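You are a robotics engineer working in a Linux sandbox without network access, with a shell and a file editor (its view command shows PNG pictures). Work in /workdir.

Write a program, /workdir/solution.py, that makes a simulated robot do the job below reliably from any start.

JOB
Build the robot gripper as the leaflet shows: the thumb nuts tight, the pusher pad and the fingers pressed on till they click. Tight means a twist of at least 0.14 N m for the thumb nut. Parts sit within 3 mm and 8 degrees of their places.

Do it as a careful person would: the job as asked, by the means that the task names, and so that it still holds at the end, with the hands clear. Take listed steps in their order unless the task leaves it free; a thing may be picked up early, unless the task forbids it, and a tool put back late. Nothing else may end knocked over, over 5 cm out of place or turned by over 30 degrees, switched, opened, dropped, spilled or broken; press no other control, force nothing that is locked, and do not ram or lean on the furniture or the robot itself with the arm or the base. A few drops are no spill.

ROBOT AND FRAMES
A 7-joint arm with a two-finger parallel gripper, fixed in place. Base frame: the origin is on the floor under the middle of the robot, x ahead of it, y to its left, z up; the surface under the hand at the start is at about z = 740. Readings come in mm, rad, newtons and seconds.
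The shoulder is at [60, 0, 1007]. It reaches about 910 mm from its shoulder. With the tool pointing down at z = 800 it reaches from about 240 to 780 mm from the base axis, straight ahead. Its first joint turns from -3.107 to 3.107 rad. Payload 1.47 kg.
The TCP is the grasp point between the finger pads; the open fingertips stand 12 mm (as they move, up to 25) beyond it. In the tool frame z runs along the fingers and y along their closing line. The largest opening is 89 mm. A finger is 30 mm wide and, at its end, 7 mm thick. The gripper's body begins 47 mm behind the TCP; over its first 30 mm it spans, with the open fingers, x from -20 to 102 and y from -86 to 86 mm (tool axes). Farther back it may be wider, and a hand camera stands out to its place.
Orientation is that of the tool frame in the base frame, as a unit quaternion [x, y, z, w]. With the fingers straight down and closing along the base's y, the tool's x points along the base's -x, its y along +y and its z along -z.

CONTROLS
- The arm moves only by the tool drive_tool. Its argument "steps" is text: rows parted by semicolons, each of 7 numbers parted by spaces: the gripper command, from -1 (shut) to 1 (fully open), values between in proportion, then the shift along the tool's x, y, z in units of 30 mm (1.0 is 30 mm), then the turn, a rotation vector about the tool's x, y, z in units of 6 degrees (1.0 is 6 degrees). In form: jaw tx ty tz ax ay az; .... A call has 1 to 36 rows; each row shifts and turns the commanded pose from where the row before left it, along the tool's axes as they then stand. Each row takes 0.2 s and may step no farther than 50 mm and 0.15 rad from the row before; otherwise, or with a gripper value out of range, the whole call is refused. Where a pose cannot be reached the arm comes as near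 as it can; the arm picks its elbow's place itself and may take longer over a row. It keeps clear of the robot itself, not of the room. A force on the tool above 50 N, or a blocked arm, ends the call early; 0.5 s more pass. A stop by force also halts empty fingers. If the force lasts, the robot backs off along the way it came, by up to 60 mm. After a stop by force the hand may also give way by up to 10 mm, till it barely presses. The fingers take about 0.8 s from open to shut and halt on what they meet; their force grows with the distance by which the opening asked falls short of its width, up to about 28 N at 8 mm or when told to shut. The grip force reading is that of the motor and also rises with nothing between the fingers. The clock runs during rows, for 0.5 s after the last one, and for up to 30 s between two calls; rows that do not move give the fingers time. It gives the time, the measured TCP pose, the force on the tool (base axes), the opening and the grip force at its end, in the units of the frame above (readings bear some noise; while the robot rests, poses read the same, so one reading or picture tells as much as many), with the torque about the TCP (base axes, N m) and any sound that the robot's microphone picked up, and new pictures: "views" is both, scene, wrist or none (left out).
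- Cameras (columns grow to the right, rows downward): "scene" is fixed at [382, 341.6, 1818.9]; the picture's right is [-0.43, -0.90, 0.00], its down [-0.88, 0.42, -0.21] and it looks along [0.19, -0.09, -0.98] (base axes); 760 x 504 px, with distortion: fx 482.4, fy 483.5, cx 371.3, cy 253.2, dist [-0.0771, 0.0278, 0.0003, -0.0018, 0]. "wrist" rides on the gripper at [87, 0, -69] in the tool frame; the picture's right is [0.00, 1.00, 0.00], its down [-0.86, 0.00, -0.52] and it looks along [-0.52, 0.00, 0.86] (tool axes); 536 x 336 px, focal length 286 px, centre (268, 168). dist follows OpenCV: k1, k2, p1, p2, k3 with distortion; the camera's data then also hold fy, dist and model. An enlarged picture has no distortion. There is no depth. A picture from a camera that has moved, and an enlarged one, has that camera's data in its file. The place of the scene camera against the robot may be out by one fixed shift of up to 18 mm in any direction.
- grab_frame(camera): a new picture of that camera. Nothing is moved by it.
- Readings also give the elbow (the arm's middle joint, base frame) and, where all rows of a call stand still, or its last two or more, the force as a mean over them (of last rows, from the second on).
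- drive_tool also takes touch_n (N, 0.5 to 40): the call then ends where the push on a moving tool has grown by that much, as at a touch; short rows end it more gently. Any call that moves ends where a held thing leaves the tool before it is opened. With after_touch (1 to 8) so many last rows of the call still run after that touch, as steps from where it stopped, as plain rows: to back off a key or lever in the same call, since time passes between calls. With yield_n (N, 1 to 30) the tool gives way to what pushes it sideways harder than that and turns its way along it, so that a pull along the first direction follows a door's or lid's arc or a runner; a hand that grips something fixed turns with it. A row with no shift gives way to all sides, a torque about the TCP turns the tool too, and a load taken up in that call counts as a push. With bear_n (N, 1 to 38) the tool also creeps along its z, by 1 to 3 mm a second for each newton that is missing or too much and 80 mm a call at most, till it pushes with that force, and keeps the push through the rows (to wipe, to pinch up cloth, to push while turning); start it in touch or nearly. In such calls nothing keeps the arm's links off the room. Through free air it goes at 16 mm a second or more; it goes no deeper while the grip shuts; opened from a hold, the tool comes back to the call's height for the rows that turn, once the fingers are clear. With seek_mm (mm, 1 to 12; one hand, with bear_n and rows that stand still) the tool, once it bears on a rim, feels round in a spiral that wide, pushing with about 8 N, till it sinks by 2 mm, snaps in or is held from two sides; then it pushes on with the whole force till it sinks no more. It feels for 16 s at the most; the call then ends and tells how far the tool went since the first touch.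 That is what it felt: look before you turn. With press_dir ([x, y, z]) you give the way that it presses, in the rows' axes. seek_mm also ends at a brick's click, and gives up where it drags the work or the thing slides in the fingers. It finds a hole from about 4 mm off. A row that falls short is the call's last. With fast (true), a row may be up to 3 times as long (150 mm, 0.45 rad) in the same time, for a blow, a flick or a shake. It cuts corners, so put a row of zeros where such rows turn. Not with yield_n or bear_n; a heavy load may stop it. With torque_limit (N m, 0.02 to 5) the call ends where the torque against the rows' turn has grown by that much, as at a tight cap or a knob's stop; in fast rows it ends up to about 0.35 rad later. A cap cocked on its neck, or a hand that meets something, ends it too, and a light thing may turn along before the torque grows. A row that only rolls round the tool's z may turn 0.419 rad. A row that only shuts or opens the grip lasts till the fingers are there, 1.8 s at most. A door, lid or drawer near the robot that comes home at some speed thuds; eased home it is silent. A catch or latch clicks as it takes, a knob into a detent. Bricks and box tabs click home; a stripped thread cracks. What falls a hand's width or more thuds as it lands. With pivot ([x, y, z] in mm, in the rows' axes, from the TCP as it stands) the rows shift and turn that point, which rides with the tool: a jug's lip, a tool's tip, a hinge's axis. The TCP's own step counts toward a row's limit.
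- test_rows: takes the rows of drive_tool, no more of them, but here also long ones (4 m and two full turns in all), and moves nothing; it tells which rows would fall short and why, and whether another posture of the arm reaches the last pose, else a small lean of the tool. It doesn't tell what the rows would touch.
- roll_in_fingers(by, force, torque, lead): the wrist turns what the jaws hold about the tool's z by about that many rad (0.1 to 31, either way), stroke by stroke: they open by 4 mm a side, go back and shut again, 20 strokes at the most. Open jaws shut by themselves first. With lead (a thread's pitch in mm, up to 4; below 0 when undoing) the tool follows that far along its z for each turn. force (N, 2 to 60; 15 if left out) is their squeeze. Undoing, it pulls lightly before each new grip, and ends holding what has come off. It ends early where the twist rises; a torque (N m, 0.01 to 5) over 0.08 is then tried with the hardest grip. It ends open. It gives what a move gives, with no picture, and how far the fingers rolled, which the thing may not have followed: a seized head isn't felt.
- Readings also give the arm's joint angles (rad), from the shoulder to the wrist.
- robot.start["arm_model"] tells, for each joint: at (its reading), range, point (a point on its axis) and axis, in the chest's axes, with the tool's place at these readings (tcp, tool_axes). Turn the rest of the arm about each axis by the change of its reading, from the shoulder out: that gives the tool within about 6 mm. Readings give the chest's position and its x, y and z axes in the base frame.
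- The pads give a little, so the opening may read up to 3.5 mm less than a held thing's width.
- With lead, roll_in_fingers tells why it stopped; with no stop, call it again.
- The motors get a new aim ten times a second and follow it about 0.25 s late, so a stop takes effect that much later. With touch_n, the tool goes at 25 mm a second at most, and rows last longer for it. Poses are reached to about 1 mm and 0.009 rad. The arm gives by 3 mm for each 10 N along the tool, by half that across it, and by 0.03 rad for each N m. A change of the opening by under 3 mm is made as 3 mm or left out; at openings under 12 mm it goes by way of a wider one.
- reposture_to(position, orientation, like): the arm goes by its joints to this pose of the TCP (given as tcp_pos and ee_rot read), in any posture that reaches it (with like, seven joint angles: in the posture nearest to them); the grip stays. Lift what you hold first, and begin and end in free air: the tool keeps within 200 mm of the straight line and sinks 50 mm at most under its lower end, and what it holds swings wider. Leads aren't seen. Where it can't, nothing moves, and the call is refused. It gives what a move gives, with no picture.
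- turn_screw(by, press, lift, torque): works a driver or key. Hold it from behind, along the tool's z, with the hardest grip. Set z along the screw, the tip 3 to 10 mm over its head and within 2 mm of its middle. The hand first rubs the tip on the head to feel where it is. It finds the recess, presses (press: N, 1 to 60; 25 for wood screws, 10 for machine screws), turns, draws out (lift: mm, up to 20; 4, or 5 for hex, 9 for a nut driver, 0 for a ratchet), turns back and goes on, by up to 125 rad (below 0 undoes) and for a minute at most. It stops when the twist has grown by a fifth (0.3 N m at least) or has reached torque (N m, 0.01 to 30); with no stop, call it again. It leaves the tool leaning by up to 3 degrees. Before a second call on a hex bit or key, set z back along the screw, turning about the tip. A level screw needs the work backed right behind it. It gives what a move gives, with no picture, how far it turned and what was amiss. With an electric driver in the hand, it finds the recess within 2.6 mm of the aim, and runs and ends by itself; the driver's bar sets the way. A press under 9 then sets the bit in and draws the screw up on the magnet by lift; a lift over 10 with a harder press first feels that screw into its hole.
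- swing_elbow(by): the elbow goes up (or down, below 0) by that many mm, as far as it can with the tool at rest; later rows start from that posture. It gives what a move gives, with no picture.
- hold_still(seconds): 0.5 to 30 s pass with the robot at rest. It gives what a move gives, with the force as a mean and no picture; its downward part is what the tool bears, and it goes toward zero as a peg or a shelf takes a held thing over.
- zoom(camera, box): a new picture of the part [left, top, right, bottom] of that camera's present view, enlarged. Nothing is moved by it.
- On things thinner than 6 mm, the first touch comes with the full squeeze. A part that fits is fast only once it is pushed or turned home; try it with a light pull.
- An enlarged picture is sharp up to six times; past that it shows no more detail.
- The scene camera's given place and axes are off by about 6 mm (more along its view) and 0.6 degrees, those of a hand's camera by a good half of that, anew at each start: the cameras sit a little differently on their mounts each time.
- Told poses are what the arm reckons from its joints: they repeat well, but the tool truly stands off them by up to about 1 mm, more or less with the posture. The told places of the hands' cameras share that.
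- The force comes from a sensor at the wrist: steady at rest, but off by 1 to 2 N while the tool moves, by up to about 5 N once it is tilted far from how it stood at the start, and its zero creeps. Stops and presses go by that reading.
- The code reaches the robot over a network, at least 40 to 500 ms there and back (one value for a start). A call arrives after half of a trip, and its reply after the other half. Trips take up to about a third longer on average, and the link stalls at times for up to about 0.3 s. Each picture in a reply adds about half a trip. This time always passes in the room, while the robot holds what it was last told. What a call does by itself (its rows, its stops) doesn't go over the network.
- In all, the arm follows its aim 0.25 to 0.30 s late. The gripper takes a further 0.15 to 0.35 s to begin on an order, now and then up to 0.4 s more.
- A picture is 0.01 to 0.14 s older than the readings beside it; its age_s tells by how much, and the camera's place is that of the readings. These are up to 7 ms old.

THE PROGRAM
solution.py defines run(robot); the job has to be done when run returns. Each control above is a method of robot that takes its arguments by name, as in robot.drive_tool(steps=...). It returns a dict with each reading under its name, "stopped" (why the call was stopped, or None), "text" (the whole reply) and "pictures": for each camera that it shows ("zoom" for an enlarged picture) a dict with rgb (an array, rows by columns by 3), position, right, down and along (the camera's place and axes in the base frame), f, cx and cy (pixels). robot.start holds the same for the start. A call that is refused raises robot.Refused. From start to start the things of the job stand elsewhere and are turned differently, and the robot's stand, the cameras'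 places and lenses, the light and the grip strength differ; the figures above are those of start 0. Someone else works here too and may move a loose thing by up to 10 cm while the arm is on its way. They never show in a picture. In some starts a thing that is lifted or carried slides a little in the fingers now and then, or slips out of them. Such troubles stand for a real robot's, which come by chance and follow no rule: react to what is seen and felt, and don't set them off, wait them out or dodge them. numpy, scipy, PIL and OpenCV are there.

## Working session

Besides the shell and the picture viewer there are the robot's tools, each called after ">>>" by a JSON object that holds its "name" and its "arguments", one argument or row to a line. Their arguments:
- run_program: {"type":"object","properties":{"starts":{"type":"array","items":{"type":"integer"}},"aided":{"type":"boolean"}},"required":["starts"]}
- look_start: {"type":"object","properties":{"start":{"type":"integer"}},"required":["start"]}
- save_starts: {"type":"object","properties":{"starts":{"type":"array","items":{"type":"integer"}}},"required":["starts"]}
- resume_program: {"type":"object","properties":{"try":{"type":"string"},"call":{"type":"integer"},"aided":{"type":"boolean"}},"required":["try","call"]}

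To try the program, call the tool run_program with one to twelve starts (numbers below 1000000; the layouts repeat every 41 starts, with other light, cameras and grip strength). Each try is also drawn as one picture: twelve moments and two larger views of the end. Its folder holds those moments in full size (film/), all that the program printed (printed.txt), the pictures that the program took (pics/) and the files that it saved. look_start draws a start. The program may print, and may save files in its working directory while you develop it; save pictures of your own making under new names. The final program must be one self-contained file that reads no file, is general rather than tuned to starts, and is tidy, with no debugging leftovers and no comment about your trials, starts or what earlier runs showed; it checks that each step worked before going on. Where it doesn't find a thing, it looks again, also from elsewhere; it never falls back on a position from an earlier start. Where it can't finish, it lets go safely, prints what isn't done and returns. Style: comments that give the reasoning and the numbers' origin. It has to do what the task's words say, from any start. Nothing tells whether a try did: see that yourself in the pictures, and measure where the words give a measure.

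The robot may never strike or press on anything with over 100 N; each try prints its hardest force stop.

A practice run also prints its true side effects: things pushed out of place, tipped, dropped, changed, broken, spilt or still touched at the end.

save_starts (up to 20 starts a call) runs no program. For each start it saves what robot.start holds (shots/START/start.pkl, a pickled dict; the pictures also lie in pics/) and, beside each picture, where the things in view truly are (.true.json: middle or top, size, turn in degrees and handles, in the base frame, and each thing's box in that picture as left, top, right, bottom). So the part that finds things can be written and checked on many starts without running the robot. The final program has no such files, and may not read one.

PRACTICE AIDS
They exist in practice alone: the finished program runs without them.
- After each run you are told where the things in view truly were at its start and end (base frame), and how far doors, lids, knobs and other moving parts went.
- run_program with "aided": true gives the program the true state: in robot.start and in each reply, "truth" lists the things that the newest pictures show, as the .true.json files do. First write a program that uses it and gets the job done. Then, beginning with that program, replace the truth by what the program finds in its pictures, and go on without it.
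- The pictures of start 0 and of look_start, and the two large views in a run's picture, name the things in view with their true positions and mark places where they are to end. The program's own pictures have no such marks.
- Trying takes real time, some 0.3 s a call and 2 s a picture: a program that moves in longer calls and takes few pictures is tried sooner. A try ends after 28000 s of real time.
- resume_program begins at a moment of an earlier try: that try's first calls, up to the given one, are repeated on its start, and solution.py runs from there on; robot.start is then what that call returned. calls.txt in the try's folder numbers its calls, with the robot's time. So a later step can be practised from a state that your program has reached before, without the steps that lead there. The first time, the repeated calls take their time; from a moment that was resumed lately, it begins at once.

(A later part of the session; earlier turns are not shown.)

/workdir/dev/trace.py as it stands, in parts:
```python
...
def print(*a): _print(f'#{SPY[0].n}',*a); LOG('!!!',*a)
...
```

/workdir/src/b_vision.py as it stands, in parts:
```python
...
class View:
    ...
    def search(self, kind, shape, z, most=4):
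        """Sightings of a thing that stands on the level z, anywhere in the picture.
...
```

```bash
cd /workdir; grep -n -B14 -A3 "didn't get tight" runs/032_start52/trace.txt | cut -c1-420; echo; grep -n -B16 -A22 "isn't home" runs/032_start52/trace.txt | grep -v TEXT | cut -c1-230
```

```text
215-  #189 drive 6 {'touch_n': 6} t=665 p=[438.8   0.3 847. ] F=[0.8 0.  0.9] w=19.9 stopped in row 5: TOUCH 
216-  #190 drive 3  t=666 p=[438.9   0.2 847. ] F=[0.4 0.2 0.7] w=19.9  
217-  #191 drive 1  t=668 p=[438.8   0.2 847. ] F=[0.6 0.2 0.7] w=28.8  
218-  #192 drive 5  t=670 p=[438.7   0.1 872.4] F=[0.5 0.3 0.3] w=28.8  
219-  #193 drive 3  t=671 p=[438.7   0.1 895.5] F=[0.6 0.1 0.3] w=60.0  
220-  v048 thumb nut sup=0.76 at=[437.46   0.24 816.6 ] yaw=-12.2 d=[-0.88  0.22  0.74  0.    0.   -0.  ] px/mm=9.4
221-  #195 drive 4  t=672 p=[438.8  -0.4 872.4] F=[0.5 0.3 0.8] w=28.8  
222-  #196 drive 7 {'touch_n': 5} t=674 p=[437.8  -0.5 848.1] F=[0.5 0.1 0.7] w=28.8  
223-  #197 roll_  {'by': 31, 'force': 15, 'torque': 0.2, 'lead': 1.0} t=774 p=[452.    3.3 851.7] F=[0.3 0.1 0.6] w=88.8  
224-     TEXT 8
225-  #198 roll_  {'by': 31, 'force': 15, 'torque': 0.2, 'lead': 1.0} t=777 p=[450.2   3.9 853.3] F=[0.3 0.3 0.8] w=0.0 the jaws are shut, and hold nothing 
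226-     TEXT  stopped: the jaws are shut, and hold nothing
227-  #199 drive 4  t=779 p=[450.4   4.4 913.5] F=[0.3 0.3 0.5] w=0.0  
228-  #200 repos   t=782 p=[438.2  -0.2 903.2] F=[0.2 0.2 0.6] w=0.0  
229:!!! Setback: the thumb nut didn't get tight.
230-=== retry at call 200
231-  #201 drive 5  t=785 p=[438.3   0.1 901.8] F=[0.4 0.3 0.7] w=59.5  
232-  v049 body sup=0.12 at=[486.06  -4.9  739.89] yaw=106.1 d=[ 3.44 -4.84  0.04  0.    0.   -1.74] px/mm=1.9

247-  #225 drive 10  t=817 p=[ 643.9 -298.  1066.4] F=[0.2 0.2 0.6] w=88.3  
248-  #227 drive 15  t=837 p=[492.4  -8.3 897.4] F=[0.3 0.  0.7] w=59.5  
249-  v050 body sup=0.53 at=[492.62  -7.22 739.55] yaw=114.6 d=[ 0.11  0.12 -0.3   0.    0.    0.01] px/mm=2.2
250-  #229 drive 6  t=839 p=[447.4  -3.1 901.4] F=[0.3 0.2 0.7] w=59.5  
251-  v051 body sup=0.58 at=[492.76  -6.92 739.76] yaw=114.6 d=[ 0.2  -0.26 -0.09  0.    0.   -0.03] px/mm=1.9
252-  v052 stud sup=0.43 at=[451.34  -1.54 803.74] yaw=-5.4 d=[ 3.25  1.44 -0.02  0.    0.   -0.  ] px/mm=8.9
253-  v053 thumb nut sup=0.73 at=[448.6   -2.76 815.67] yaw=-5.4 d=[-2.62 -1.47 -0.07  0.    0.   -0.  ] px/mm=9.5
254-  #233 drive 3  t=841 p=[450.9  -1.6 872.6] F=[0.3 0.3 0.8] w=28.3  
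255-  #234 drive 7 {'touch_n': 5} t=843 p=[451.8  -1.5 847.6] F=[0.2 0.4 0.7] w=28.3  
256-  #235 roll_  {'by': 31, 'force': 15, 'torque': 0.2, 'lead': 1.0} t=905 p=[447.9  -2.3 844.6] F=[0.3 0.1 0.5] w=29.5  
258-  #236 roll_  {'by': 31, 'force': 15, 'torque': 0.2, 'lead': 1.0} t=926 p=[447.8  -2.1 844.6] F=[0.3 0.1 0.6] w=28.8 the twist at the wrist rose to the torque asked for 
260-  #237 drive 4  t=928 p=[447.4  -1.8 904.9] F=[0.3 0.2 0.5] w=28.8  
261-  #238 repos   t=929 p=[451.1  -1.8 902.6] F=[0.1 0.2 0.7] w=28.8  
262-  v054 thumb nut sup=0.80 at=[447.94  -2.56 811.77] yaw=-5.4 d=[-3.29 -1.33  0.03  0.    0.   -0.  ] px/mm=9.2
263:!!! Setback: the thumb nut isn't home.
264-=== retry at call 239
265-  #240 drive 5  t=931 p=[448.5  -2.2 901.6] F=[0.3 0.1 0.7] w=59.5  
266-  v055 body sup=0.55 at=[492.67  -6.8  739.72] yaw=114.4 d=[ 0.15  0.03 -0.13  0.    0.   -0.14] px/mm=1.9
267-  v056 stud sup=0.40 at=[447.65  -2.6  803.71] yaw=-5.6 d=[-0.22 -0.19 -0.01  0.    0.    0.  ] px/mm=8.9
268-  v057 thumb nut sup=0.76 at=[449.18  -2.66 813.57] yaw=-5.6 d=[ 1.31 -0.1  -2.15  0.    0.    0.  ] px/mm=9.4
269-  #244 drive 3  t=933 p=[447.6  -2.3 872.4] F=[0.3 0.2 0.5] w=28.8  
270-  #245 drive 7 {'touch_n': 5} t=935 p=[448.   -2.2 847.6] F=[0.4 0.2 0.7] w=28.8  
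271-  #246 roll_  {'by': 31, 'force': 15, 'torque': 0.2, 'lead': 1.0} t=947 p=[448.1  -2.1 847.6] F=[0.2 0.1 0.6] w=28.8 the twist at the wrist rose to the torque asked for 
273-  #247 drive 4  t=949 p=[447.7  -2.3 907.8] F=[0.3 0.2 0.5] w=28.8  
274-  #248 repos   t=950 p=[447.5  -2.5 902.3] F=[0.1 0.2 0.4] w=28.8  
275-  v058 thumb nut sup=0.73 at=[448.36  -2.46 812.74] yaw=-5.6 d=[0.48 0.02 1.02 0.   0.   0.  ] px/mm=9.2
276-=== step 9 pusher pad at call 249 real 1884
277-  #250 drive 5  t=952 p=[ 447.9   -2.6 1000.7] F=[0.3 0.1 0.5] w=59.5  
278-  #251 repos   t=953 p=[ 417.5  130.5 1065.4] F=[0.2 0.1 0.6] w=59.5  
279-  #252 drive 7  t=955 p=[ 335.3  248.6 1064.8] F=[0.3 0.2 0.6] w=88.8  
280-  #254 drive 9  t=958 p=[ 430.4   37.9 1065. ] F=[0.2 0.2 0.5] w=88.8  
281-  #256 drive 9  t=960 p=[ 381.6 -185.7 1064.8] F=[0.1 0.2 0.5] w=88.8  
282-  #258 drive 7  t=963 p=[ 498.4 -274.2 1064.8] F=[0.  0.1 0.5] w=88.8  
283-  #260 drive 9  t=966 p=[ 572.8  -63.  1064.2] F=[0.2 0.  0.7] w=88.8  
284-  #262 drive 9  t=968 p=[ 547.9  168.5 1064.3] F=[0.3 0.1 0.3] w=88.8  
285-  #264 drive 9  t=971 p=[ 424.7  364.7 1064.9] F=[0.4 0.  0.4] w=88.8  
```

View /workdir/runs/032_start47/film.png

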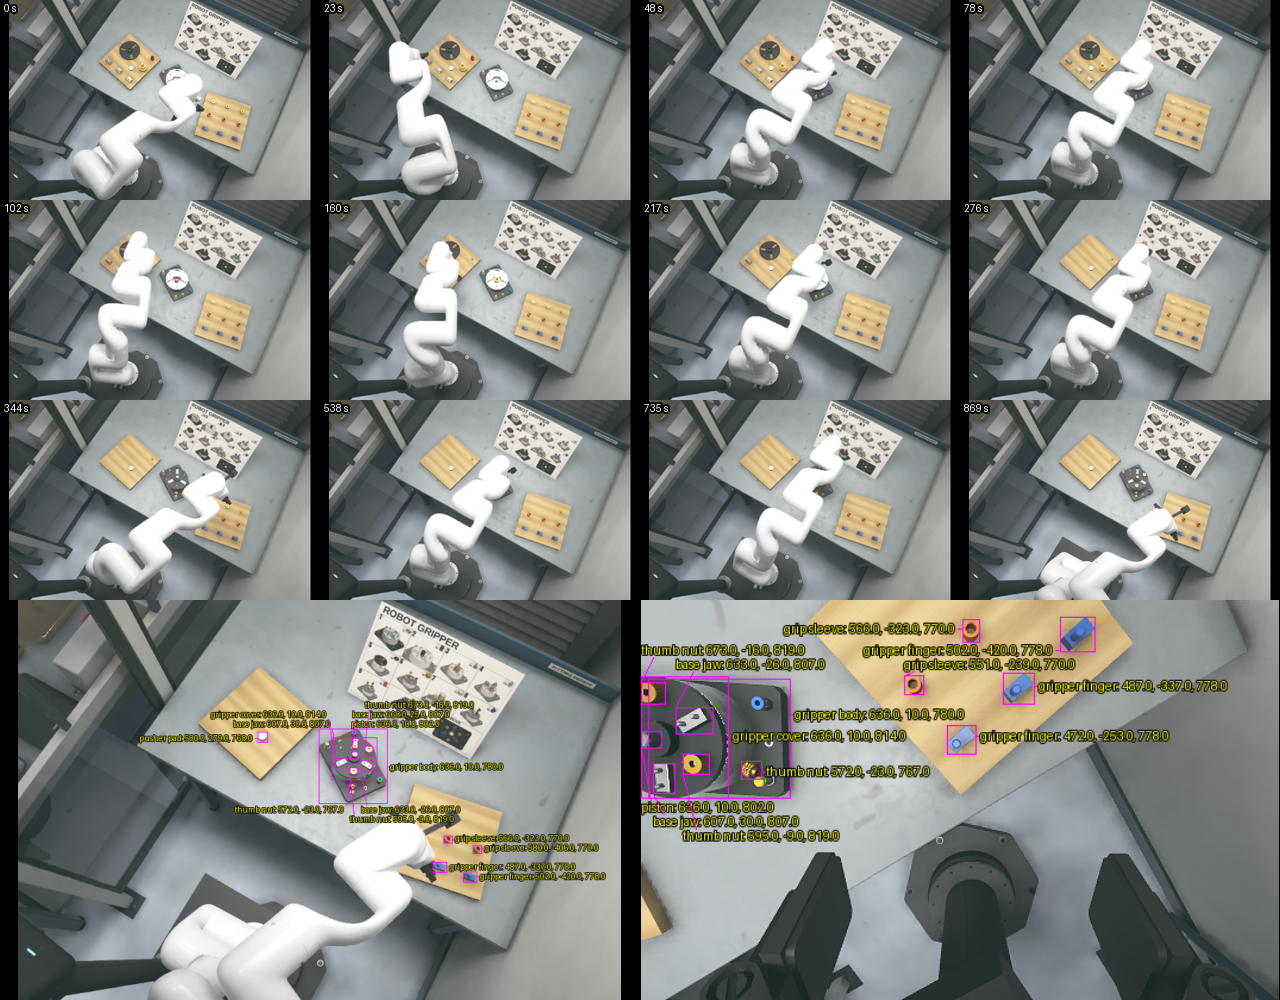

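```bash
cd /workdir && grep -n -B5 -A1 "nut slipped" runs/032_start47/trace.txt | cut -c1-170; sed -n 205,214p runs/032_start52/trace.txt | cut -c1-170; grep -h roll_ runs/029_*/trace.txt runs/032_*/trace.txt | python3 -c "
import sys,re,collections
c=collections.Counter()
for l in sys.stdin:
    m=re.search(r'w=([\d.]+) ?(.*)',l); c[(round(float(m[1])/4)*4,m[2].strip())]+=1
print(c)"
cat > solution.py <<'E'
def run(robot):
    s=robot.start
    print(s['tcp_pos'],s['joint angles'],s['clock'])
    for k in range(2):
        o=robot.roll_in_fingers(by=31,force=15,torque=0.2,lead=1.0)
        print(o['text'])
E
```

```text
155-  plan wrist=0 lean=0 clutter=0.00
156-  #141 drive 10 {'touch_n': 5} t=297 p=[ 630.3 -225.7  789.8] F=[-0.1 -0.2 -0.5] w=28.5  
157-  #142 drive 1  t=298 p=[ 630.3 -225.7  789.8] F=[-0.4 -0.1 -0.4] w=19.2  
158-  #143 drive 5  t=300 p=[ 629.9 -224.7  820.4] F=[-0.4 -0.2 -0.3] w=19.2  
159-  #144 drive 13  t=302 p=[ 613.  -120.6  892.5] F=[-0.4 -0.5 -0.5] w=0.0 stopped in row 7: the held thing left the tool ['heard: thud']
160:!!! Setback: the thumb nut slipped out of the fingers.
161-=== retry at call 144
  #180 drive 11 {'touch_n': 5} t=652 p=[ 626.6 -384.8  789. ] F=[0.5 0.1 0.6] w=29.5  
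  #181 drive 1  t=654 p=[ 626.6 -384.8  789.1] F=[0.5 0.  0.6] w=19.9  
  #182 drive 4  t=655 p=[ 625.7 -385.2  818.4] F=[0.7 0.2 0.7] w=19.9  
  #183 drive 19  t=660 p=[438.2  -1.2 891.1] F=[0.6 0.1 0.7] w=19.9  
  v045 thumb nut sup=0.90 at=[437.71  -1.65 862.31] yaw=-12.1 d=[-0.   -0.24  0.42 -0.    0.    0.  ] px/mm=7.9
  held moved [-0.    0.24 -0.42] [ 0. -0. -0.]
  v046 body sup=0.75 at=[482.5   -9.65 739.8 ] yaw=107.8 d=[ 0.38 -0.03 -0.05  0.    0.    0.02] px/mm=1.8
  v047 stud sup=1.00 at=[438.27  -0.16 803.86] yaw=-12.2 d=[-0.24 -0.06  0.06  0.    0.   -0.  ] px/mm=9.3
  #187 drive 3  t=662 p=[438.8  -0.3 891. ] F=[0.5 0.2 0.6] w=19.9  
  #188 drive 4  t=664 p=[439.1   0.2 852.8] F=[0.6 0.2 0.6] w=19.9  
Counter({(28, ''): 71, (28, 'the twist at the wrist rose to the torque asked for'): 48, (32, ''): 27, (32, 'the twist at the wrist rose to the torque asked for'): 3, (72, ''): 1, (88, ''): 1, (0, 'the jaws are shut, and hold nothing'): 1})
```

>>> {"name": "resume_program", "arguments": {
  "try": "032_start52",
  "call": 196
}}

```text
start 52: the program ran to its end; ended at 777 s after 2 calls; force stops 0; side effects: gripper nut is still touched; picture: runs/033_start52/film.png
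truly, at the start (base frame, mm): gripper body middle [483.0, -10.0, 780.0], turned 137.0 degrees; red spring middle [628.0, 236.0, 777.0], turned -81.0 degrees; piston middle [549.0, 224.0, 796.0], turned -81.0 degrees; base jaw middle [419.0, 387.0, 779.0], turned -81.0 degrees; grip sleeve middle [505.0, -241.0, 770.0], turned -75.0 degrees; base jaw middle [431.0, 303.0, 779.0], turned -81.0 degrees; grip sleeve middle [527.0, -323.0, 770.0], turned -75.0 degrees; base jaw middle [444.0, 219.0, 779.0], turned -81.0 degrees; grip sleeve middle [549.0, -406.0, 770.0], turned -75.0 degrees; gripper cover middle [558.0, 367.0, 770.0], turned -81.0 degrees; gripper finger middle [428.0, -262.0, 778.0], turned -75.0 degrees; thumb nut middle [583.0, -221.0, 767.0], turned -75.0 degrees; gripper finger middle [450.0, -344.0, 778.0], turned -75.0 degrees; thumb nut middle [604.0, -303.0, 767.0], turned -75.0 degrees; gripper finger middle [471.0, -426.0, 778.0], turned -75.0 degrees; thumb nut middle [626.0, -385.0, 767.0], turned -75.0 degrees
truly, at the end (base frame, mm): gripper body middle [493.0, -7.0, 780.0], turned 144.0 degrees; piston middle [493.0, -7.0, 802.0], turned -170.0 degrees; base jaw middle [528.0, -11.0, 807.0], turned -6.0 degrees; grip sleeve middle [505.0, -241.0, 770.0], turned -75.0 degrees; base jaw middle [473.0, -35.0, 807.0], turned -126.0 degrees; grip sleeve middle [527.0, -323.0, 770.0], turned -75.0 degrees; base jaw middle [479.0, 25.0, 807.0], turned 114.0 degrees; grip sleeve middle [549.0, -406.0, 770.0], turned -75.0 degrees; gripper cover middle [493.0, -7.0, 814.0], turned -96.0 degrees; gripper finger middle [428.0, -262.0, 778.0], turned -75.0 degrees; thumb nut middle [512.0, -48.0, 819.0], turned -145.0 degrees; gripper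 finger middle [450.0, -344.0, 778.0], turned -75.0 degrees; thumb nut middle [520.0, 29.0, 819.0], turned -16.0 degrees; gripper finger middle [471.0, -426.0, 778.0], turned -75.0 degrees; thumb nut middle [448.0, -3.0, 822.0], turned -78.0 degrees; pusher pad middle [495.0, 267.0, 768.0], turned -81.0 degrees
[437.9, -0.4, 848.2] [0.035, -0.112, -0.037, 2.545, -0.009, 0.707, 0.007] 674.5
clock: 774.2
tcp_pos: [451.8, 3.4, 851.7]
ee_rot: [-0.296, 0.955, -0.006, 0.007]
ft_force: [0.3, 0.1, 0.6]
mean force: [0.54, -0.05, 0.17]
ft_torque: [-0.01, 0.05, -0.01]
gripper_width: 88.8
finger_force: 0.0
joint angles: [-0.075, -0.084, 0.087, 2.505, -0.002, 0.705, 2.553]
elbow: [88.1, 1.9, 1302.9]
chest position: [0.1, 0.0, 1007.0]
chest axes: [[1.0, 0.0, 0.0], [0.0, 1.0, 0.0], [0.0, 0.0, 1.0]]
fingers rolled: 18.605
strokes: 8
clock: 777.2
tcp_pos: [449.9, 4.1, 853.3]
ee_rot: [-0.296, 0.955, -0.006, 0.006]
ft_force: [0.2, 0.2, 0.8]
mean force: [0.72, -0.17, 2.03]
ft_torque: [-0.02, 0.04, 0.0]
gripper_width: 0.0
finger_force: 22.5
joint angles: [-0.073, -0.094, 0.087, 2.51, 0.0, 0.71, 2.555]
elbow: [84.9, 3.0, 1303.7]
chest position: [0.1, 0.0, 1007.0]
chest axes: [[1.0, 0.0, 0.0], [0.0, 1.0, 0.0], [0.0, 0.0, 1.0]]
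fingers rolled: 0.0
strokes: 0
stopped: the jaws are shut, and hold nothing
```

```bash
cd /workdir && ls && wc -l src/*.py && cat mk.sh && cat src/d_job.py
```

```text
__pycache__
dev
mk.sh
mont.py
pics
runs
shots
solution.py
src
src_v015
src_v019
src_v025
src_v028
start0
  374 src/a_geometry.py
  256 src/b_vision.py
  169 src/c_arm.py
  558 src/d_job.py
 1357 total
#!/bin/bash
# [SKIP=1] mk.sh LAST [RESUME_STATE]
cd /workdir
R=None; [ -n "$2" ] && R="'/workdir/runs/$2'"
(cat src/[a-z]_*.py dev/hook.py dev/trace.py $EXTRA; echo "LAST=${1:-99}; RESUME=$R; SKIP=${SKIP:-0}") > solution.py
python3 -m py_compile solution.py


# ----------------------------------------------------------------------- job

@dataclass(eq=False)
class Step:
    kind: Kind
    host: Kind              # what it goes on ...
    host_place: np.ndarray  # ... and where that is in the body's frame
    seat: np.ndarray        # the part's place in the host's frame
    lead_in: float          # height above the seat at which it can first touch something
    guided: float           # below this height it has found its way in, and may be pushed firmly
    rest: float             # height at which it is let go
    done: bool = False

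    @property
    def place(self):
        return self.host_place @ self.seat


def leaflet():
    """The leaflet's steps in its order; the places and heights follow from the parts' sizes.

    The spring and the cover are let go early, inside their guides, and slide the rest of the way: the fingertips
    would meet the bore's rim and the jaws' ribs. A nut rests on its thread, the pad and a finger on their catches."""
    thirds = [pose(yaw=yaw) for yaw in (0, 120, 240)]
    piston = Step(PISTON, BODY, pose(), pose((0, 0, 26)), 38, 20, 0)
    jaws = [Step(JAW, BODY, pose(), third @ pose((35.9, 0, 48)), 16, 13, 0) for third in thirds]
    fingers = [Step(FINGER, JAW, jaw.place, pose((5, 0, 30)), 8, 7, 1.5) for jaw in jaws]
    return [Step(SPRING, BODY, pose(), pose((0, 0, 24)), 40, 0, 17),
            piston,
            *jaws,
            Step(COVER, BODY, pose(), pose((0, 0, 64)), 34, 0, 4.5),
            *(Step(NUT, STUD, third @ pose((-45, 0, 64)), pose((0, 0, 8)), 9, 0, 6) for third in thirds),
            Step(PAD, PISTON, piston.place, pose((0, 0, 63)), 9, 7, 1.5),
            *fingers,
            *(Step(SLEEVE, FINGER, finger.place, pose((-7, 0, 16.1)), 21, 18, 0) for finger in fingers)]


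# A survey covers the bench within the arm's reach with tiles of about 380 x 240 mm that overlap by a third.
TILES = ((430, (42, 6, -30)), (575, (-32, -7, 19, 45)), (715, (42, 19, -4, -27)))   # radius from the shoulder, bearings
TILE_BOX = (100, 0, 436, 210)       # the part of the picture above the open fingers
HIGH = 1000.0       # with the TCP here the hand may lean and turn freely above the finished gripper (z = 855)
BOARD = 20.0        # thickness of the boards on which the parts are laid out
PLAY = 9.0          # the fingers open this much wider than a part: clear of it, but not into its neighbours
AJAR = 60.0         # opened so far, the fingers hide nothing that is under the TCP
# Where a part doesn't go in, it is tried this far aside (tool x, y). The fits leave 0.4 to 0.9 mm of play,
# and the pictures tell less along the tool's x, which the camera sees at a slant.
SIDE_STEPS = ((0, 0), (0.9, 0), (-0.9, 0), (0, 0.6), (0, -0.6), (0.9, 0.6), (-0.9, -0.6), (0.9, -0.6), (-0.9, 0.6))
TRIES = 8           # for each step: enough for a few slips and for standing a part up


class Job:
    def __init__(self, robot):
        self.robot, self.arm = robot, Arm(robot)
        self.steps = leaflet()
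        self.table = 740.0          # as the task gives it, till it is measured
        self.body = None
        self.calibrated = False
        self.first, self.tiles = [], []     # the views of the first survey and of the last
        self.leads, self.emptied = {}, []   # what the last survey shows, and the places emptied since
        self.held = self.origin = None      # the held part in the tool's frame, and where it stood

    # ---- finding

    def overlook(self, radius, azimuth):
        """Leaning by 20 degrees, the hand has its camera look almost straight down, from 420 mm above the bench."""
        self.arm.go(hand(SHOULDER + apply(pose(yaw=azimuth), (min(radius, 720) - 58, 0, 58)), azimuth, 20))

    def overlook_at(self, T):
        self.arm.rise(HIGH)
        self.arm.set_opening(FULLY_OPEN)
        self.overlook(apart(T, pose(SHOULDER)), bearing(T))

    def survey(self, shift=0):
        """Takes the tiles; shifted ones lie between the others, so that a thing is seen from elsewhere."""
        self.arm.rise(HIGH)
        self.arm.unwind(hand(SHOULDER + apply(pose(yaw=20), (380, 0, 58)), 20, 20))
        self.arm.set_opening(FULLY_OPEN)
        self.tiles, self.leads, self.emptied = [], {}, []
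        for radius, azimuths in TILES:
            for azimuth in azimuths:
                self.overlook(radius - 6 * abs(shift), azimuth + shift)
                self.tiles.append(self.arm.photo(TILE_BOX))
        self.first = self.first or self.tiles

    def shape_of(self, kind):
        return self.assembly() if kind is BODY else kind.shape

    def sightings(self, kind, level):
        """Those of the last survey, one for each place (no two parts' middles are within 15 mm). The sure ones
        come first, and of them the nearest to the body, so that a part isn't carried over its fellows."""
        if (kind, level) not in self.leads:
            found = [s for tile in self.tiles for s in tile.search(kind, self.shape_of(kind), self.table + level)]
            found = [s for s in found if s is best_of(o for o in found if apart(o.pose, s.pose) < 15)]
            self.leads[kind, level] = sorted((s for s in found if s.support > LIKELY), key=lambda s: (
                max(SURE - s.support, 0), -s.support if kind is BODY else apart(s.pose, self.body)))
        return self.leads[kind, level]

    def examine(self, kind, T, margin):
        """(view, sighting) of a thing that a survey has placed at T, which it does to about 5 mm."""
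        view = self.arm.photo_of(kind.box(T), margin)
        sigma = (3, 3, 0 if self.calibrated else 0.7, 0, 0, 5)
        return view, best_of(view.locate(kind, self.shape_of(kind), W, 8, sigma) for W in kind.look_alikes(T))

    def loose_ones(self, kind):
        """Poses at which the last survey shows one on a board or on the bench; a doubtful one gets a closer look."""
        tried = []
        for level in (0,) if kind is BODY else (BOARD, 0):
            for T, support in self.sightings(kind, level):
                fitted = kind is not BODY and apart(T, self.body) < BODY.radius + 8
                if fitted or any(apart(T, E) < 15 for E in tried + self.emptied):
                    continue
                T = raised(T, self.table + level - T[2, 3])
                if support < SURE:
                    self.overlook_at(T)
                    T, support = self.examine(kind, T, 12)[1]
                if support > LIKELY:
                    tried.append(T)
                    yield T

    def candidates(self, kind):
        """Goes through the survey at hand and then, for as long as the caller asks, three new ones."""
        yield from self.loose_ones(kind)
        for shift in (0, 10, -10):
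            self.survey(shift)
            if kind.fallen and self.origin is not None and not shift:
                self.check_strays(kind)
            yield from self.loose_ones(kind)

    def calibrate(self, body):
        """Measures the body's pose, the bench's height and the camera's error together. Seen from one place
        they can't be told apart, but the camera's error turns and leans with the hand."""
        arm, views, matches = self.arm, [], []
        x = np.zeros(12)        # the nudges of the camera and of the body
        # The camera is told to about 3 mm and 0.4 degrees, worse along its view; the body stands level.
        sigma = (3, 3, 6, 0.4, 0.4, 0.4, 10, 10, 1.5, 0.1, 0.1, 5)
        for turn, lean in ((0, 30), (0, 0), (110, 0), (-110, 0)):
            now = body @ nudge(x[6:])
            arm.go(hand(apply(now, (0, 0, 64)), bearing(body) + turn, lean) @ pose((5, 0, -105)))
            view = arm.photo_of(apply(now, around(BODY.radius, 64)), 12)
            seen = view.locate(BODY, BODY.shape, now, 12, (10, 10, 6, 0, 0, 5))
            seen = view.fit(BODY.shape, seen.pose, (3, 3, 3, 1, 1, 1))
            if seen.support < CLEAR:
                raise Setback("the body isn't where it was seen")
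            views.append(view)
            matches.append(view.match(BODY.shape, seen.pose, 2.5))
            for scale in (50, 10, 2, 0.7, 0.5):
                x = solve(matches, lambda x: [(v, inv(v.told @ nudge(x[:6])) @ body @ nudge(x[6:])) for v in views],
                          sigma, x, scale)
            arm.correction = nudge(x[:6])
        body = body @ nudge(x[6:])
        for view in views:
            view.camera = view.told @ arm.correction
            if view.support(BODY.shape, body) < 0.2:       # one pose has to suit all four views, however loosely
                arm.correction = np.eye(4)
                raise Setback("the body was moved between two views")
        self.body, self.table, self.calibrated = pose(body[:3, 3], yaw_of(body)), body[2, 3], True
        self.leads = {}
        for tile in self.tiles:
            tile.camera = tile.told @ arm.correction

    def find_body(self):
        for T in self.candidates(BODY):
            try:
                if self.calibrated:
                    self.body = T
                    self.stand_over(raised(T, 64))
                    self.see_assembly()
                else:
                    self.calibrate(T)
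                return
            except Setback:
                self.body = None
        raise DeadEnd("the body wasn't found")

    # ---- the assembly so far

    def assembly(self):
        shape = Shape().include(BODY.shape, pose())
        for step in self.steps:
            if step.done and step.kind is not SPRING:
                shape.include(fitted_cover_shape() if step.kind is COVER else step.kind.shape, step.place)
        return shape

    def top(self):
        return self.table + max([BODY.height] + [s.place[2, 3] + s.kind.height for s in self.steps if s.done])

    def travel(self, goal, floor=None):
        """To the goal; on the way the TCP stays above floor, or so high that the fingertips clear the assembly
        by 20 mm."""
        floor = floor or self.top() + 45
        self.arm.go(lifted(self.arm.aim, floor), lifted(goal, floor), goal)
        if norm(self.arm.at[:3, 3] - goal[:3, 3]) > 5:
            raise Setback("the arm fell short of its goal")

    def stand_over(self, T):
        """With empty fingers above a place on the assembly, so high that the camera has the whole top in view."""
        self.arm.set_opening(AJAR)
        self.travel(hand((*T[:2, 3], max(self.top() + 60, T[2, 3] + 90)), bearing(T)))

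    def in_the_way(self):
        return [(self.arm.load.shape, self.arm.at @ self.held)] if self.arm.load else []

    def see_assembly(self):
        """Measures the body's pose anew: it stands loose, and slides under about 7 N."""
        view = self.arm.photo_of(apply(self.body, around(BODY.radius, 66)), 3)
        body = pose((*self.body[:2, 3], self.table), yaw_of(self.body))
        seen = view.locate(BODY, self.assembly(), body, 5, (2, 2, 0.3, 0, 0, 2), self.in_the_way())
        if seen.support < CHANCE:
            self.body = None
            raise Setback("the body isn't where it was")
        self.body = seen.pose

    def see_on_assembly(self, kind, T, sigma):
        view = self.arm.photo_of(kind.box(T), 5)
        others = [(s.kind.shape, self.body @ s.place) for s in self.steps if s.done and s.kind not in (kind, SPRING)]
        if kind is not STUD:
            others.append((BODY.shape, self.body))
        return view.locate(kind, kind.shape, T, 3, sigma, self.in_the_way() + others)

    def seat_of(self, step):
        """The step's seat as the pictures show it now. The hosts have about 1 mm of play, so each is looked at."""
        self.see_assembly()
        host = self.body @ step.host_place
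        if step.host is not BODY:
            seen = self.see_on_assembly(step.host, host, (1, 1, 0.3, 0, 0, 1))
            if seen.support > LIKELY:
                host = seen.pose
        return host @ step.seat

    def sits(self, kind, T, slack=3):
        """Whether the part is seen at T, within slack in height. The job allows 3 mm and 8 degrees. Sideways
        the fits hold a part closer than that, and the bound only has to take in the picture's own error."""
        seen = self.see_on_assembly(kind, T, (1 if kind is JAW else 0.5, 0.5, 2, 0, 0, 2))     # a jaw can slide
        off = twist(inv(T) @ seen.pose)
        return seen.support > LIKELY and norm(off[:2]) < 3.5 and abs(off[2]) < slack and abs(off[5]) < 5

    # ---- taking a part

    def plan(self, step, T, view=None):
        """(tool pose at the part, the part's pose in the tool, its turn on the seat), or None if out of reach.

        The hand leans no more than its reach needs. Of the grips that are left it takes the one with the least
        turn of the wrist, unless the view shows something where the fingers would come down."""
        kind, seat = step.kind, self.body @ step.place
        turns = [pose(yaw=yaw) for yaw in np.arange(0, 360, kind.period or 360)]
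        for lean in np.arange(0, 41, 5):
            options = []
            for side, tilt in grid((0, 180), (lean, -lean) if kind.period == 360 else lean):
                # Leaning fingers (15 mm to each side) hold the part nearer their low corner, so that it dips less.
                shift = -7 * np.clip(tilt / 10, -1, 1)
                height = max(kind.tips, kind.floor + (15 - abs(shift)) * np.sin(np.radians(lean)))
                grip = (hand((kind.middle, 0, height), side + 90 * (kind is COVER), tilt)
                        @ pose((-shift, 0, -tip_reach(kind.width))))
                turn = min(turns, key=lambda turn: abs(wrist_turn(seat @ turn @ grip)))
                place = seat @ turn @ grip
                if kind.period:
                    picks = [T @ other @ grip for other in turns]
                else:
                    picks = [pose(T[:3, 3], bearing(T) - side + yaw) @ grip for yaw in span(90, 30)]
                for pick in picks:
                    if all(map(in_reach, (pick, raised(pick, 30), place, raised(place, 80)))):
                        cost = max(abs(wrist_turn(pick)), abs(wrist_turn(place))) + 0.1 * abs(wrist_turn(pick))
                        if view and not kind.period and kind is not PISTON:     # the piston is held high up
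                            # Shadows make up to 4 % of clutter; 10 % more outweighs any turn.
                            cost += 2000 * max(0.0, view.clutter(kind, T, pick) - 0.04)
                        options.append((cost, pick, inv(grip), turn))
            if options:
                return min(options, key=lambda option: option[0])[1:]
< truncated lines 297-307 >
...ps it and lifts it clear. 5 N is a touch: the force reads 2 N off in motion."""
        arm, self.origin = self.arm, pick @ held
        if abs(wrist_turn(pick) - wrist_turn(arm.aim)) > 20:
            arm.go(pick @ pose((0, 0, -70)))
        if arm.go(pick @ pose((0, 0, -30)), pick, step=10, touch_n=5):
            arm.grip(0)
            if arm.grips(kind):
                arm.load = kind
                # The pads centre and square the part; the rest of the arm's miss stays in the grip.
                self.held = nudge(twist(inv(arm.at) @ pick) * (1, 0, 1, 0, 1, 0)) @ held
                arm.go(raised(pick, 30), step=15)       # straight up, as the spring stands over a dowel
                return
            arm.grip(kind.width + PLAY)
        arm.go(pick @ pose((0, 0, -70)))
        raise Setback(f"the fingers didn't get the {kind.name}")

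    def fetch(self, step):
        """Finds the step's part and lifts it. Returns how it is to be turned on its seat."""
        kind = step.kind
        for T in self.candidates(kind):
            if plan := self.plan(step, T):
                view, (T, support) = self.approach(kind, T, plan[0])
                if support > LIKELY and (plan := self.plan(step, T, view)):
                    pick, held, turn = plan
                    self.take(kind, pick, held)
                    self.emptied.append(T)
                    return turn
        raise DeadEnd(f"no {kind.name} was found within reach")

    def let_go(self):
        arm, kind = self.arm, self.arm.load
        arm.go(arm.at)      # takes the load off, so that the hand doesn't spring forward
        arm.load = None
        arm.grip(kind.width + (3 if kind is COVER else PLAY))   # beside the cover's boss stand the jaws' pins
        arm.go(raised(arm.aim, 25), step=12)

    def put_back(self):
        """Stands the held part where it came from or, if the arm doesn't get there, on what is under it."""
        arm, goal = self.arm, self.origin @ inv(self.held)
        with suppress(Setback):
            self.travel(raised(goal, 15), self.top() + 25 + goal[2, 3] - self.origin[2, 3])
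        if arm.load:
            arm.sink(raised(arm.aim, goal[2, 3] - BOARD - 3 - arm.aim[2, 3]), 5, 2)
            self.let_go()

    # ---- parts that have fallen over

    def strays(self):
        """Where the last part was taken from, and where something has turned up since the first survey
        beside its way to the body; a part that falls from that height bounces or rolls up to about 120 mm."""
        places, way = [pose(self.origin[:3, 3])], np.linspace(self.origin[:2, 3], self.body[:2, 3])
        for before, tile in zip(self.first, self.tiles):
            for T in map(pose, tile.changes(before, self.table + BOARD + 10)):
                beside = norm(way - T[:2, 3], axis=1).min() < 120
                # The assembly and its shadow change, too. One close look takes in 30 mm to each side.
                clear = apart(T, self.body) > 90 and tile.sees([T[:3, 3]], [(self.assembly(), self.body)])[0]
                if beside and clear and all(apart(T, P) > 30 for P in places):
                    places.append(T)
        return places

    def check_strays(self, kind):
        """Looks closely at each stray, and stands it up if it looks more like a fallen part than an upright one."""
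        levels = (self.table + BOARD, self.table)
        for T in self.strays():
            self.overlook_at(T)
            view = self.arm.photo_of(apply(T, around(kind.height / 2 + 30, 0)), 0)
            upright = [(other, s) for other in {step.kind for step in self.steps if not step.done} for z in levels
                       for s in view.search(other, other.shape, z, 2)]
            for way, W, support in view.readings(kind, T, levels)[:3]:
                rivals = [s.support for other, s in upright if apart(s.pose, W) < other.radius + 12]
                if lies(way, support, rivals):
                    level = min(levels, key=lambda z: abs(z - W[2, 3]))
                    self.stand_up(kind, way, pose((*W[:2, 3], level), yaw_of(W)))

    def swing_over(self, T):
        """High above T, in a posture that leaves the joints room for an unusual turn or lean."""
        self.arm.rise(HIGH)
        self.arm.unwind(raised(T, HIGH - 40 - T[2, 3]))

    def stand_up(self, kind, way, guess):
        """If a close look bears out that the part lies that way, takes it and tips it up."""
        # The hand leans forward to take the part, so that it needn't lie flat to set it down.
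        # The fingers' low corners stay 2 mm above the ground.
        grips = [hand((way.middle, 0, 2 + 15 * np.sin(np.radians(lean))), 0, -lean)
                 @ pose((0, 0, -tip_reach(way.width))) for lean in (20, 10)]
        poses = sorted((guess @ pose(yaw=yaw) for yaw in np.arange(0, 360, way.period or 45)),
                       key=lambda T: abs(wrist_turn(T)))
        for grip, guess in itertools.product(grips, poses):
            if in_reach(guess @ grip):
                self.swing_over(guess @ grip)
                view, (T, support) = self.approach(way, guess, guess @ grip)
                upright = view.locate(kind, kind.shape, guess, 8, (3, 3, 0, 0, 0, 5))
                # From above a part on the bench looks like one on a board; from this slant it then seems shifted.
                if not lies(way, support, [upright.support]) or apart(T, guess) > 4:
                    return
                self.take(way, T @ grip, inv(grip))
                self.tip_up(way, T, grip)
                raise Setback(f"a {way.name} had to be stood up")

    def tip_up(self, kind, T, grip):
        """Sets the held part down at T, tipped up by 75 degrees; from there it settles on its underside."""
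        def outwards(P):
            return abs(bearing(P) - bearing(self.body))

        arm, tipped = self.arm, pose(pitch=-75)
        lowest = apply(tipped, [*kind.shape.points, apply(grip, (-15, 0, tip_reach(kind.width)))])[:, 2].min()
        puts = [pose(T[:3, 3] - (0, 0, lowest), bearing(T) + yaw) @ tipped @ grip for yaw in span(100, 20)]
        # Laid so flat, the wrist trails far behind the part. The room isn't known, so it has to stay on the
        # body's side, over ground that the arm has already crossed.
        puts = [P for P in puts if in_reach(P) and outwards(P @ pose((0, 0, -WRIST_BACK))) < outwards(T) + 10]
        for put in sorted(puts, key=lambda put: abs(stretch(put) - 480)):       # the elbow half bent, if it can be
            if arm.load:
                with suppress(Setback):
                    self.swing_over(put)
                    arm.sink(raised(put, 100), 10, 10)
                    arm.sink(raised(put, -3), 4, 3)
                    if arm.at[2, 3] < put[2, 3] + 4:    # else the hand has met something this way round
                        self.let_go()

    # ---- putting a part on

    def see_held(self, doubt):
        """Measures how the part lies in the fingers. Between the pads it can only slide and swing, and the
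        cover turn. One picture tells depth to about 1 mm only, so unless there is doubt a shift is put down
        to the likeliest cause, a slide down the fingers by up to 8 mm."""
        def look(T, trials, sigma):
            T = view.scan(kind.shape, T, trials, 0.6, axes=pads)
            return view.fit(kind.shape, T, sigma, 1.2, axes=pads)

        kind = self.arm.load
        view = self.arm.photo_of(kind.box(self.arm.at @ self.held), 8)
        T, pads, turns = view.tool @ self.held, view.tool @ pose((0, 0, 15)), kind is COVER
        seen = look(T, grid(0, span(0.6, 0.6), np.arange(-1.2, 8, 0.4), 0, 0, span(6 * turns, 0.5)),
                    (0.08, 0.3, 0.25, 0, 0.2, turns))
        if doubt or seen.support < CLEAR:
            slides = grid(span(6, 0.6), 0, np.arange(-4.2, 9, 0.6), 0, 0, span(6 * turns, 1))
            other = best_of(look(pads @ pose(pitch=swing) @ inv(pads) @ T, slides, (1, 0.3, 1, 0, 1, turns))
                            for swing in span(24, 3))
            if other.support > seen.support + (0 if doubt else 0.15):   # the freer fit always gains a little
                seen = other
        if seen.support < CHANCE:
            raise Setback(f"the {kind.name} isn't seen in the fingers")
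        self.held = inv(view.tool) @ seen.pose

    def insert(self, step, goal):
        """Lowers the held part towards the tool pose goal. Returns whether it went in."""
        arm = self.arm
        # Aiming 3.5 mm too deep makes a light push, by the arm's give. Not where the fingertips would touch.
        deepest = step.rest - (0 if step.kind in (SPRING, COVER) else 3.5)
        for side_step in SIDE_STEPS:
            aim = pose(apply(pose(yaw=heading_of(goal)), (*side_step, 0))) @ goal
            arm.go(raised(aim, step.lead_in + 8), raised(aim, step.lead_in + 3))
            # Gently at first: a part that stands on a rim swings in the fingers under about 10 N.
            arm.sink(raised(aim, deepest), 6, 2)
            if step.rest + 1.2 < arm.at[2, 3] - aim[2, 3] < step.guided:
                arm.sink(raised(aim, deepest - 3), 16, 2)
            if arm.at[2, 3] - aim[2, 3] < step.rest + 2.3:      # on a rim it stands 3 mm higher at least
                return True
            arm.go(raised(aim, step.lead_in + 8))
        return False

    def bring(self, step):
        """Fetches the part and leaves it on its seat, which is returned. Part and seat are measured from one
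        place, 25 mm above the assembly, so that the errors of the arm and the camera largely cancel."""
        kind, arm = step.kind, self.arm
        turn = self.fetch(step)
        for doubt in (False, True, True):
            seat = self.body @ step.place @ turn
            hover = raised(seat, self.top() + 25 - seat[2, 3]) @ inv(self.held)
            if kind is COVER:       # held right above the body it would hide it
                hover = pose(apply(pose(yaw=heading_of(hover)), (-90, 0, 0))) @ hover
            self.travel(hover, hover[2, 3])
            self.see_held(doubt)
            seat = self.seat_of(step)
            goal = seat @ turn @ inv(self.held)
            arm.go(raised(goal, self.top() + 25 - seat[2, 3]))
            if self.insert(step, goal):
                self.let_go()
                arm.set_opening(AJAR)
                arm.go(raised(goal, 55))
                return seat
        raise Setback(f"the {kind.name} doesn't go in")

    # ---- making it fast

    def press_home(self, kind, T):
        """Presses on the part's top with shut fingers, harder each time, till it clicks."""
        arm = self.arm
        top = hand(apply(T, (-7 * (kind is FINGER), 0, kind.height + tip_reach(0))), heading_of(arm.aim))
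        # A finger's post stands 7 mm off its middle and is 37 mm high: only a push that slants outwards
        # bears on both pins alike.
        slant = 0.15 * T[:3, 0] * (kind is FINGER)
        # The arm gives by 1 mm for about 1.6 N, so the depths below make 20 to 38 N; push fits need up to 30.
        # As it gives, the hand would drift away from the shoulder by 0.3 mm for each mm, so it aims inwards.
        way = apply(pose(yaw=bearing(top)), (-0.3, 0, -1)) + slant
        arm.set_opening(0)
        arm.go(raised(top, 30), raised(top, 3), step=8)
        for depth in (13, 17, 21, 24):
            if not arm.clicked:
                unloaded = np.array(arm.reading["ft_force"])
                arm.sink(pose(depth * way) @ top, 38, 1.5)
                force = np.array(arm.reading["ft_force"]) - unloaded
                if force[2] > 10:   # next time gives way to most of what was felt sideways, beyond the slant
                    way[:2] += 0.75 * (force[:2] / force[2] + slant[:2])
                arm.go(raised(top, 3), step=6)
        arm.go(raised(top, 20))
        arm.set_opening(AJAR)
        arm.go(raised(top, 45))
        if not arm.clicked:
            raise Setback(f"the {kind.name} didn't click")

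    def tighten(self, T):
        """Turns the nut that stands at T down its 1 mm thread till the twist is 0.2 N m: 0.14 and a margin."""
        arm = self.arm
        grip = hand(apply(T, (0, 0, 5 + tip_reach(NUT.width))), bearing(T))     # by the knurl, 4 to 14 mm up
        arm.set_opening(NUT.width + PLAY)
        arm.go(raised(grip, 25))
        stopped = None
        if arm.go(grip, step=5, touch_n=5):
            for _ in range(5):      # a call's 20 strokes make about 17 rad, and 6 mm of thread need 38
                stopped = stopped or arm.call(self.robot.roll_in_fingers, by=31, force=15, torque=0.2, lead=1.0)
        arm.set_opening(arm.opening)
        arm.go(raised(arm.aim, 60))
        arm.set_opening(AJAR)
        arm.unwind(raised(grip, 55))
        if "torque asked" not in (stopped or ""):
            raise Setback(f"the {NUT.name} didn't get tight")

    # ---- the steps

    def attempt(self, step, again):
        """Does what is left of the step, and checks each part of it in a picture."""
        kind, seat = step.kind, None
        if self.body is None:
            self.find_body()
        # A nut may stand anywhere on its 6 mm of thread; the pad and a finger stand 1.5 mm proud till they click.
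        lift, slack = (4, 6) if kind is NUT else (0, 3)
        snaps = kind in (PAD, FINGER)
        if again:       # the part may be on its seat already
            self.stand_over(self.body @ step.place)
            seat = self.seat_of(step)
        if seat is None or not self.sits(kind, raised(seat, lift), slack + 1.5 * snaps):
            self.arm.clicked = False
            seat = self.bring(step)
            if not self.sits(kind, raised(seat, lift), slack + 1.5 * snaps):
                raise Setback(f"the {kind.name} isn't on its seat")
        if kind is NUT:
            self.tighten(raised(seat, step.rest))
        elif snaps and not self.arm.clicked:
            self.press_home(kind, seat)
        if (snaps or kind is NUT) and not self.sits(kind, seat):
            raise Setback(f"the {kind.name} isn't home")

    def complete(self, step):
        for again in range(TRIES):
            try:
                self.attempt(step, again)
                step.done = True
                return
            except Setback as setback:
                print(f"Setback: {setback}.")
                self.tiles, self.leads = [], {}     # things may have moved
                if self.arm.load:
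                    with suppress(Setback):
                        self.put_back()
        raise DeadEnd(f"the {step.kind.name} couldn't be fitted")


def run(robot):
    job = Job(robot)
    try:
        for step in job.steps:
            job.complete(step)
        print("The gripper is built.")
    except DeadEnd as reason:       # the fingers are empty by then
        print(f"Stopped: {reason}. Not done:", ", ".join(step.kind.name for step in job.steps if not step.done))
    with suppress(Setback):
        job.arm.rise(HIGH)
```

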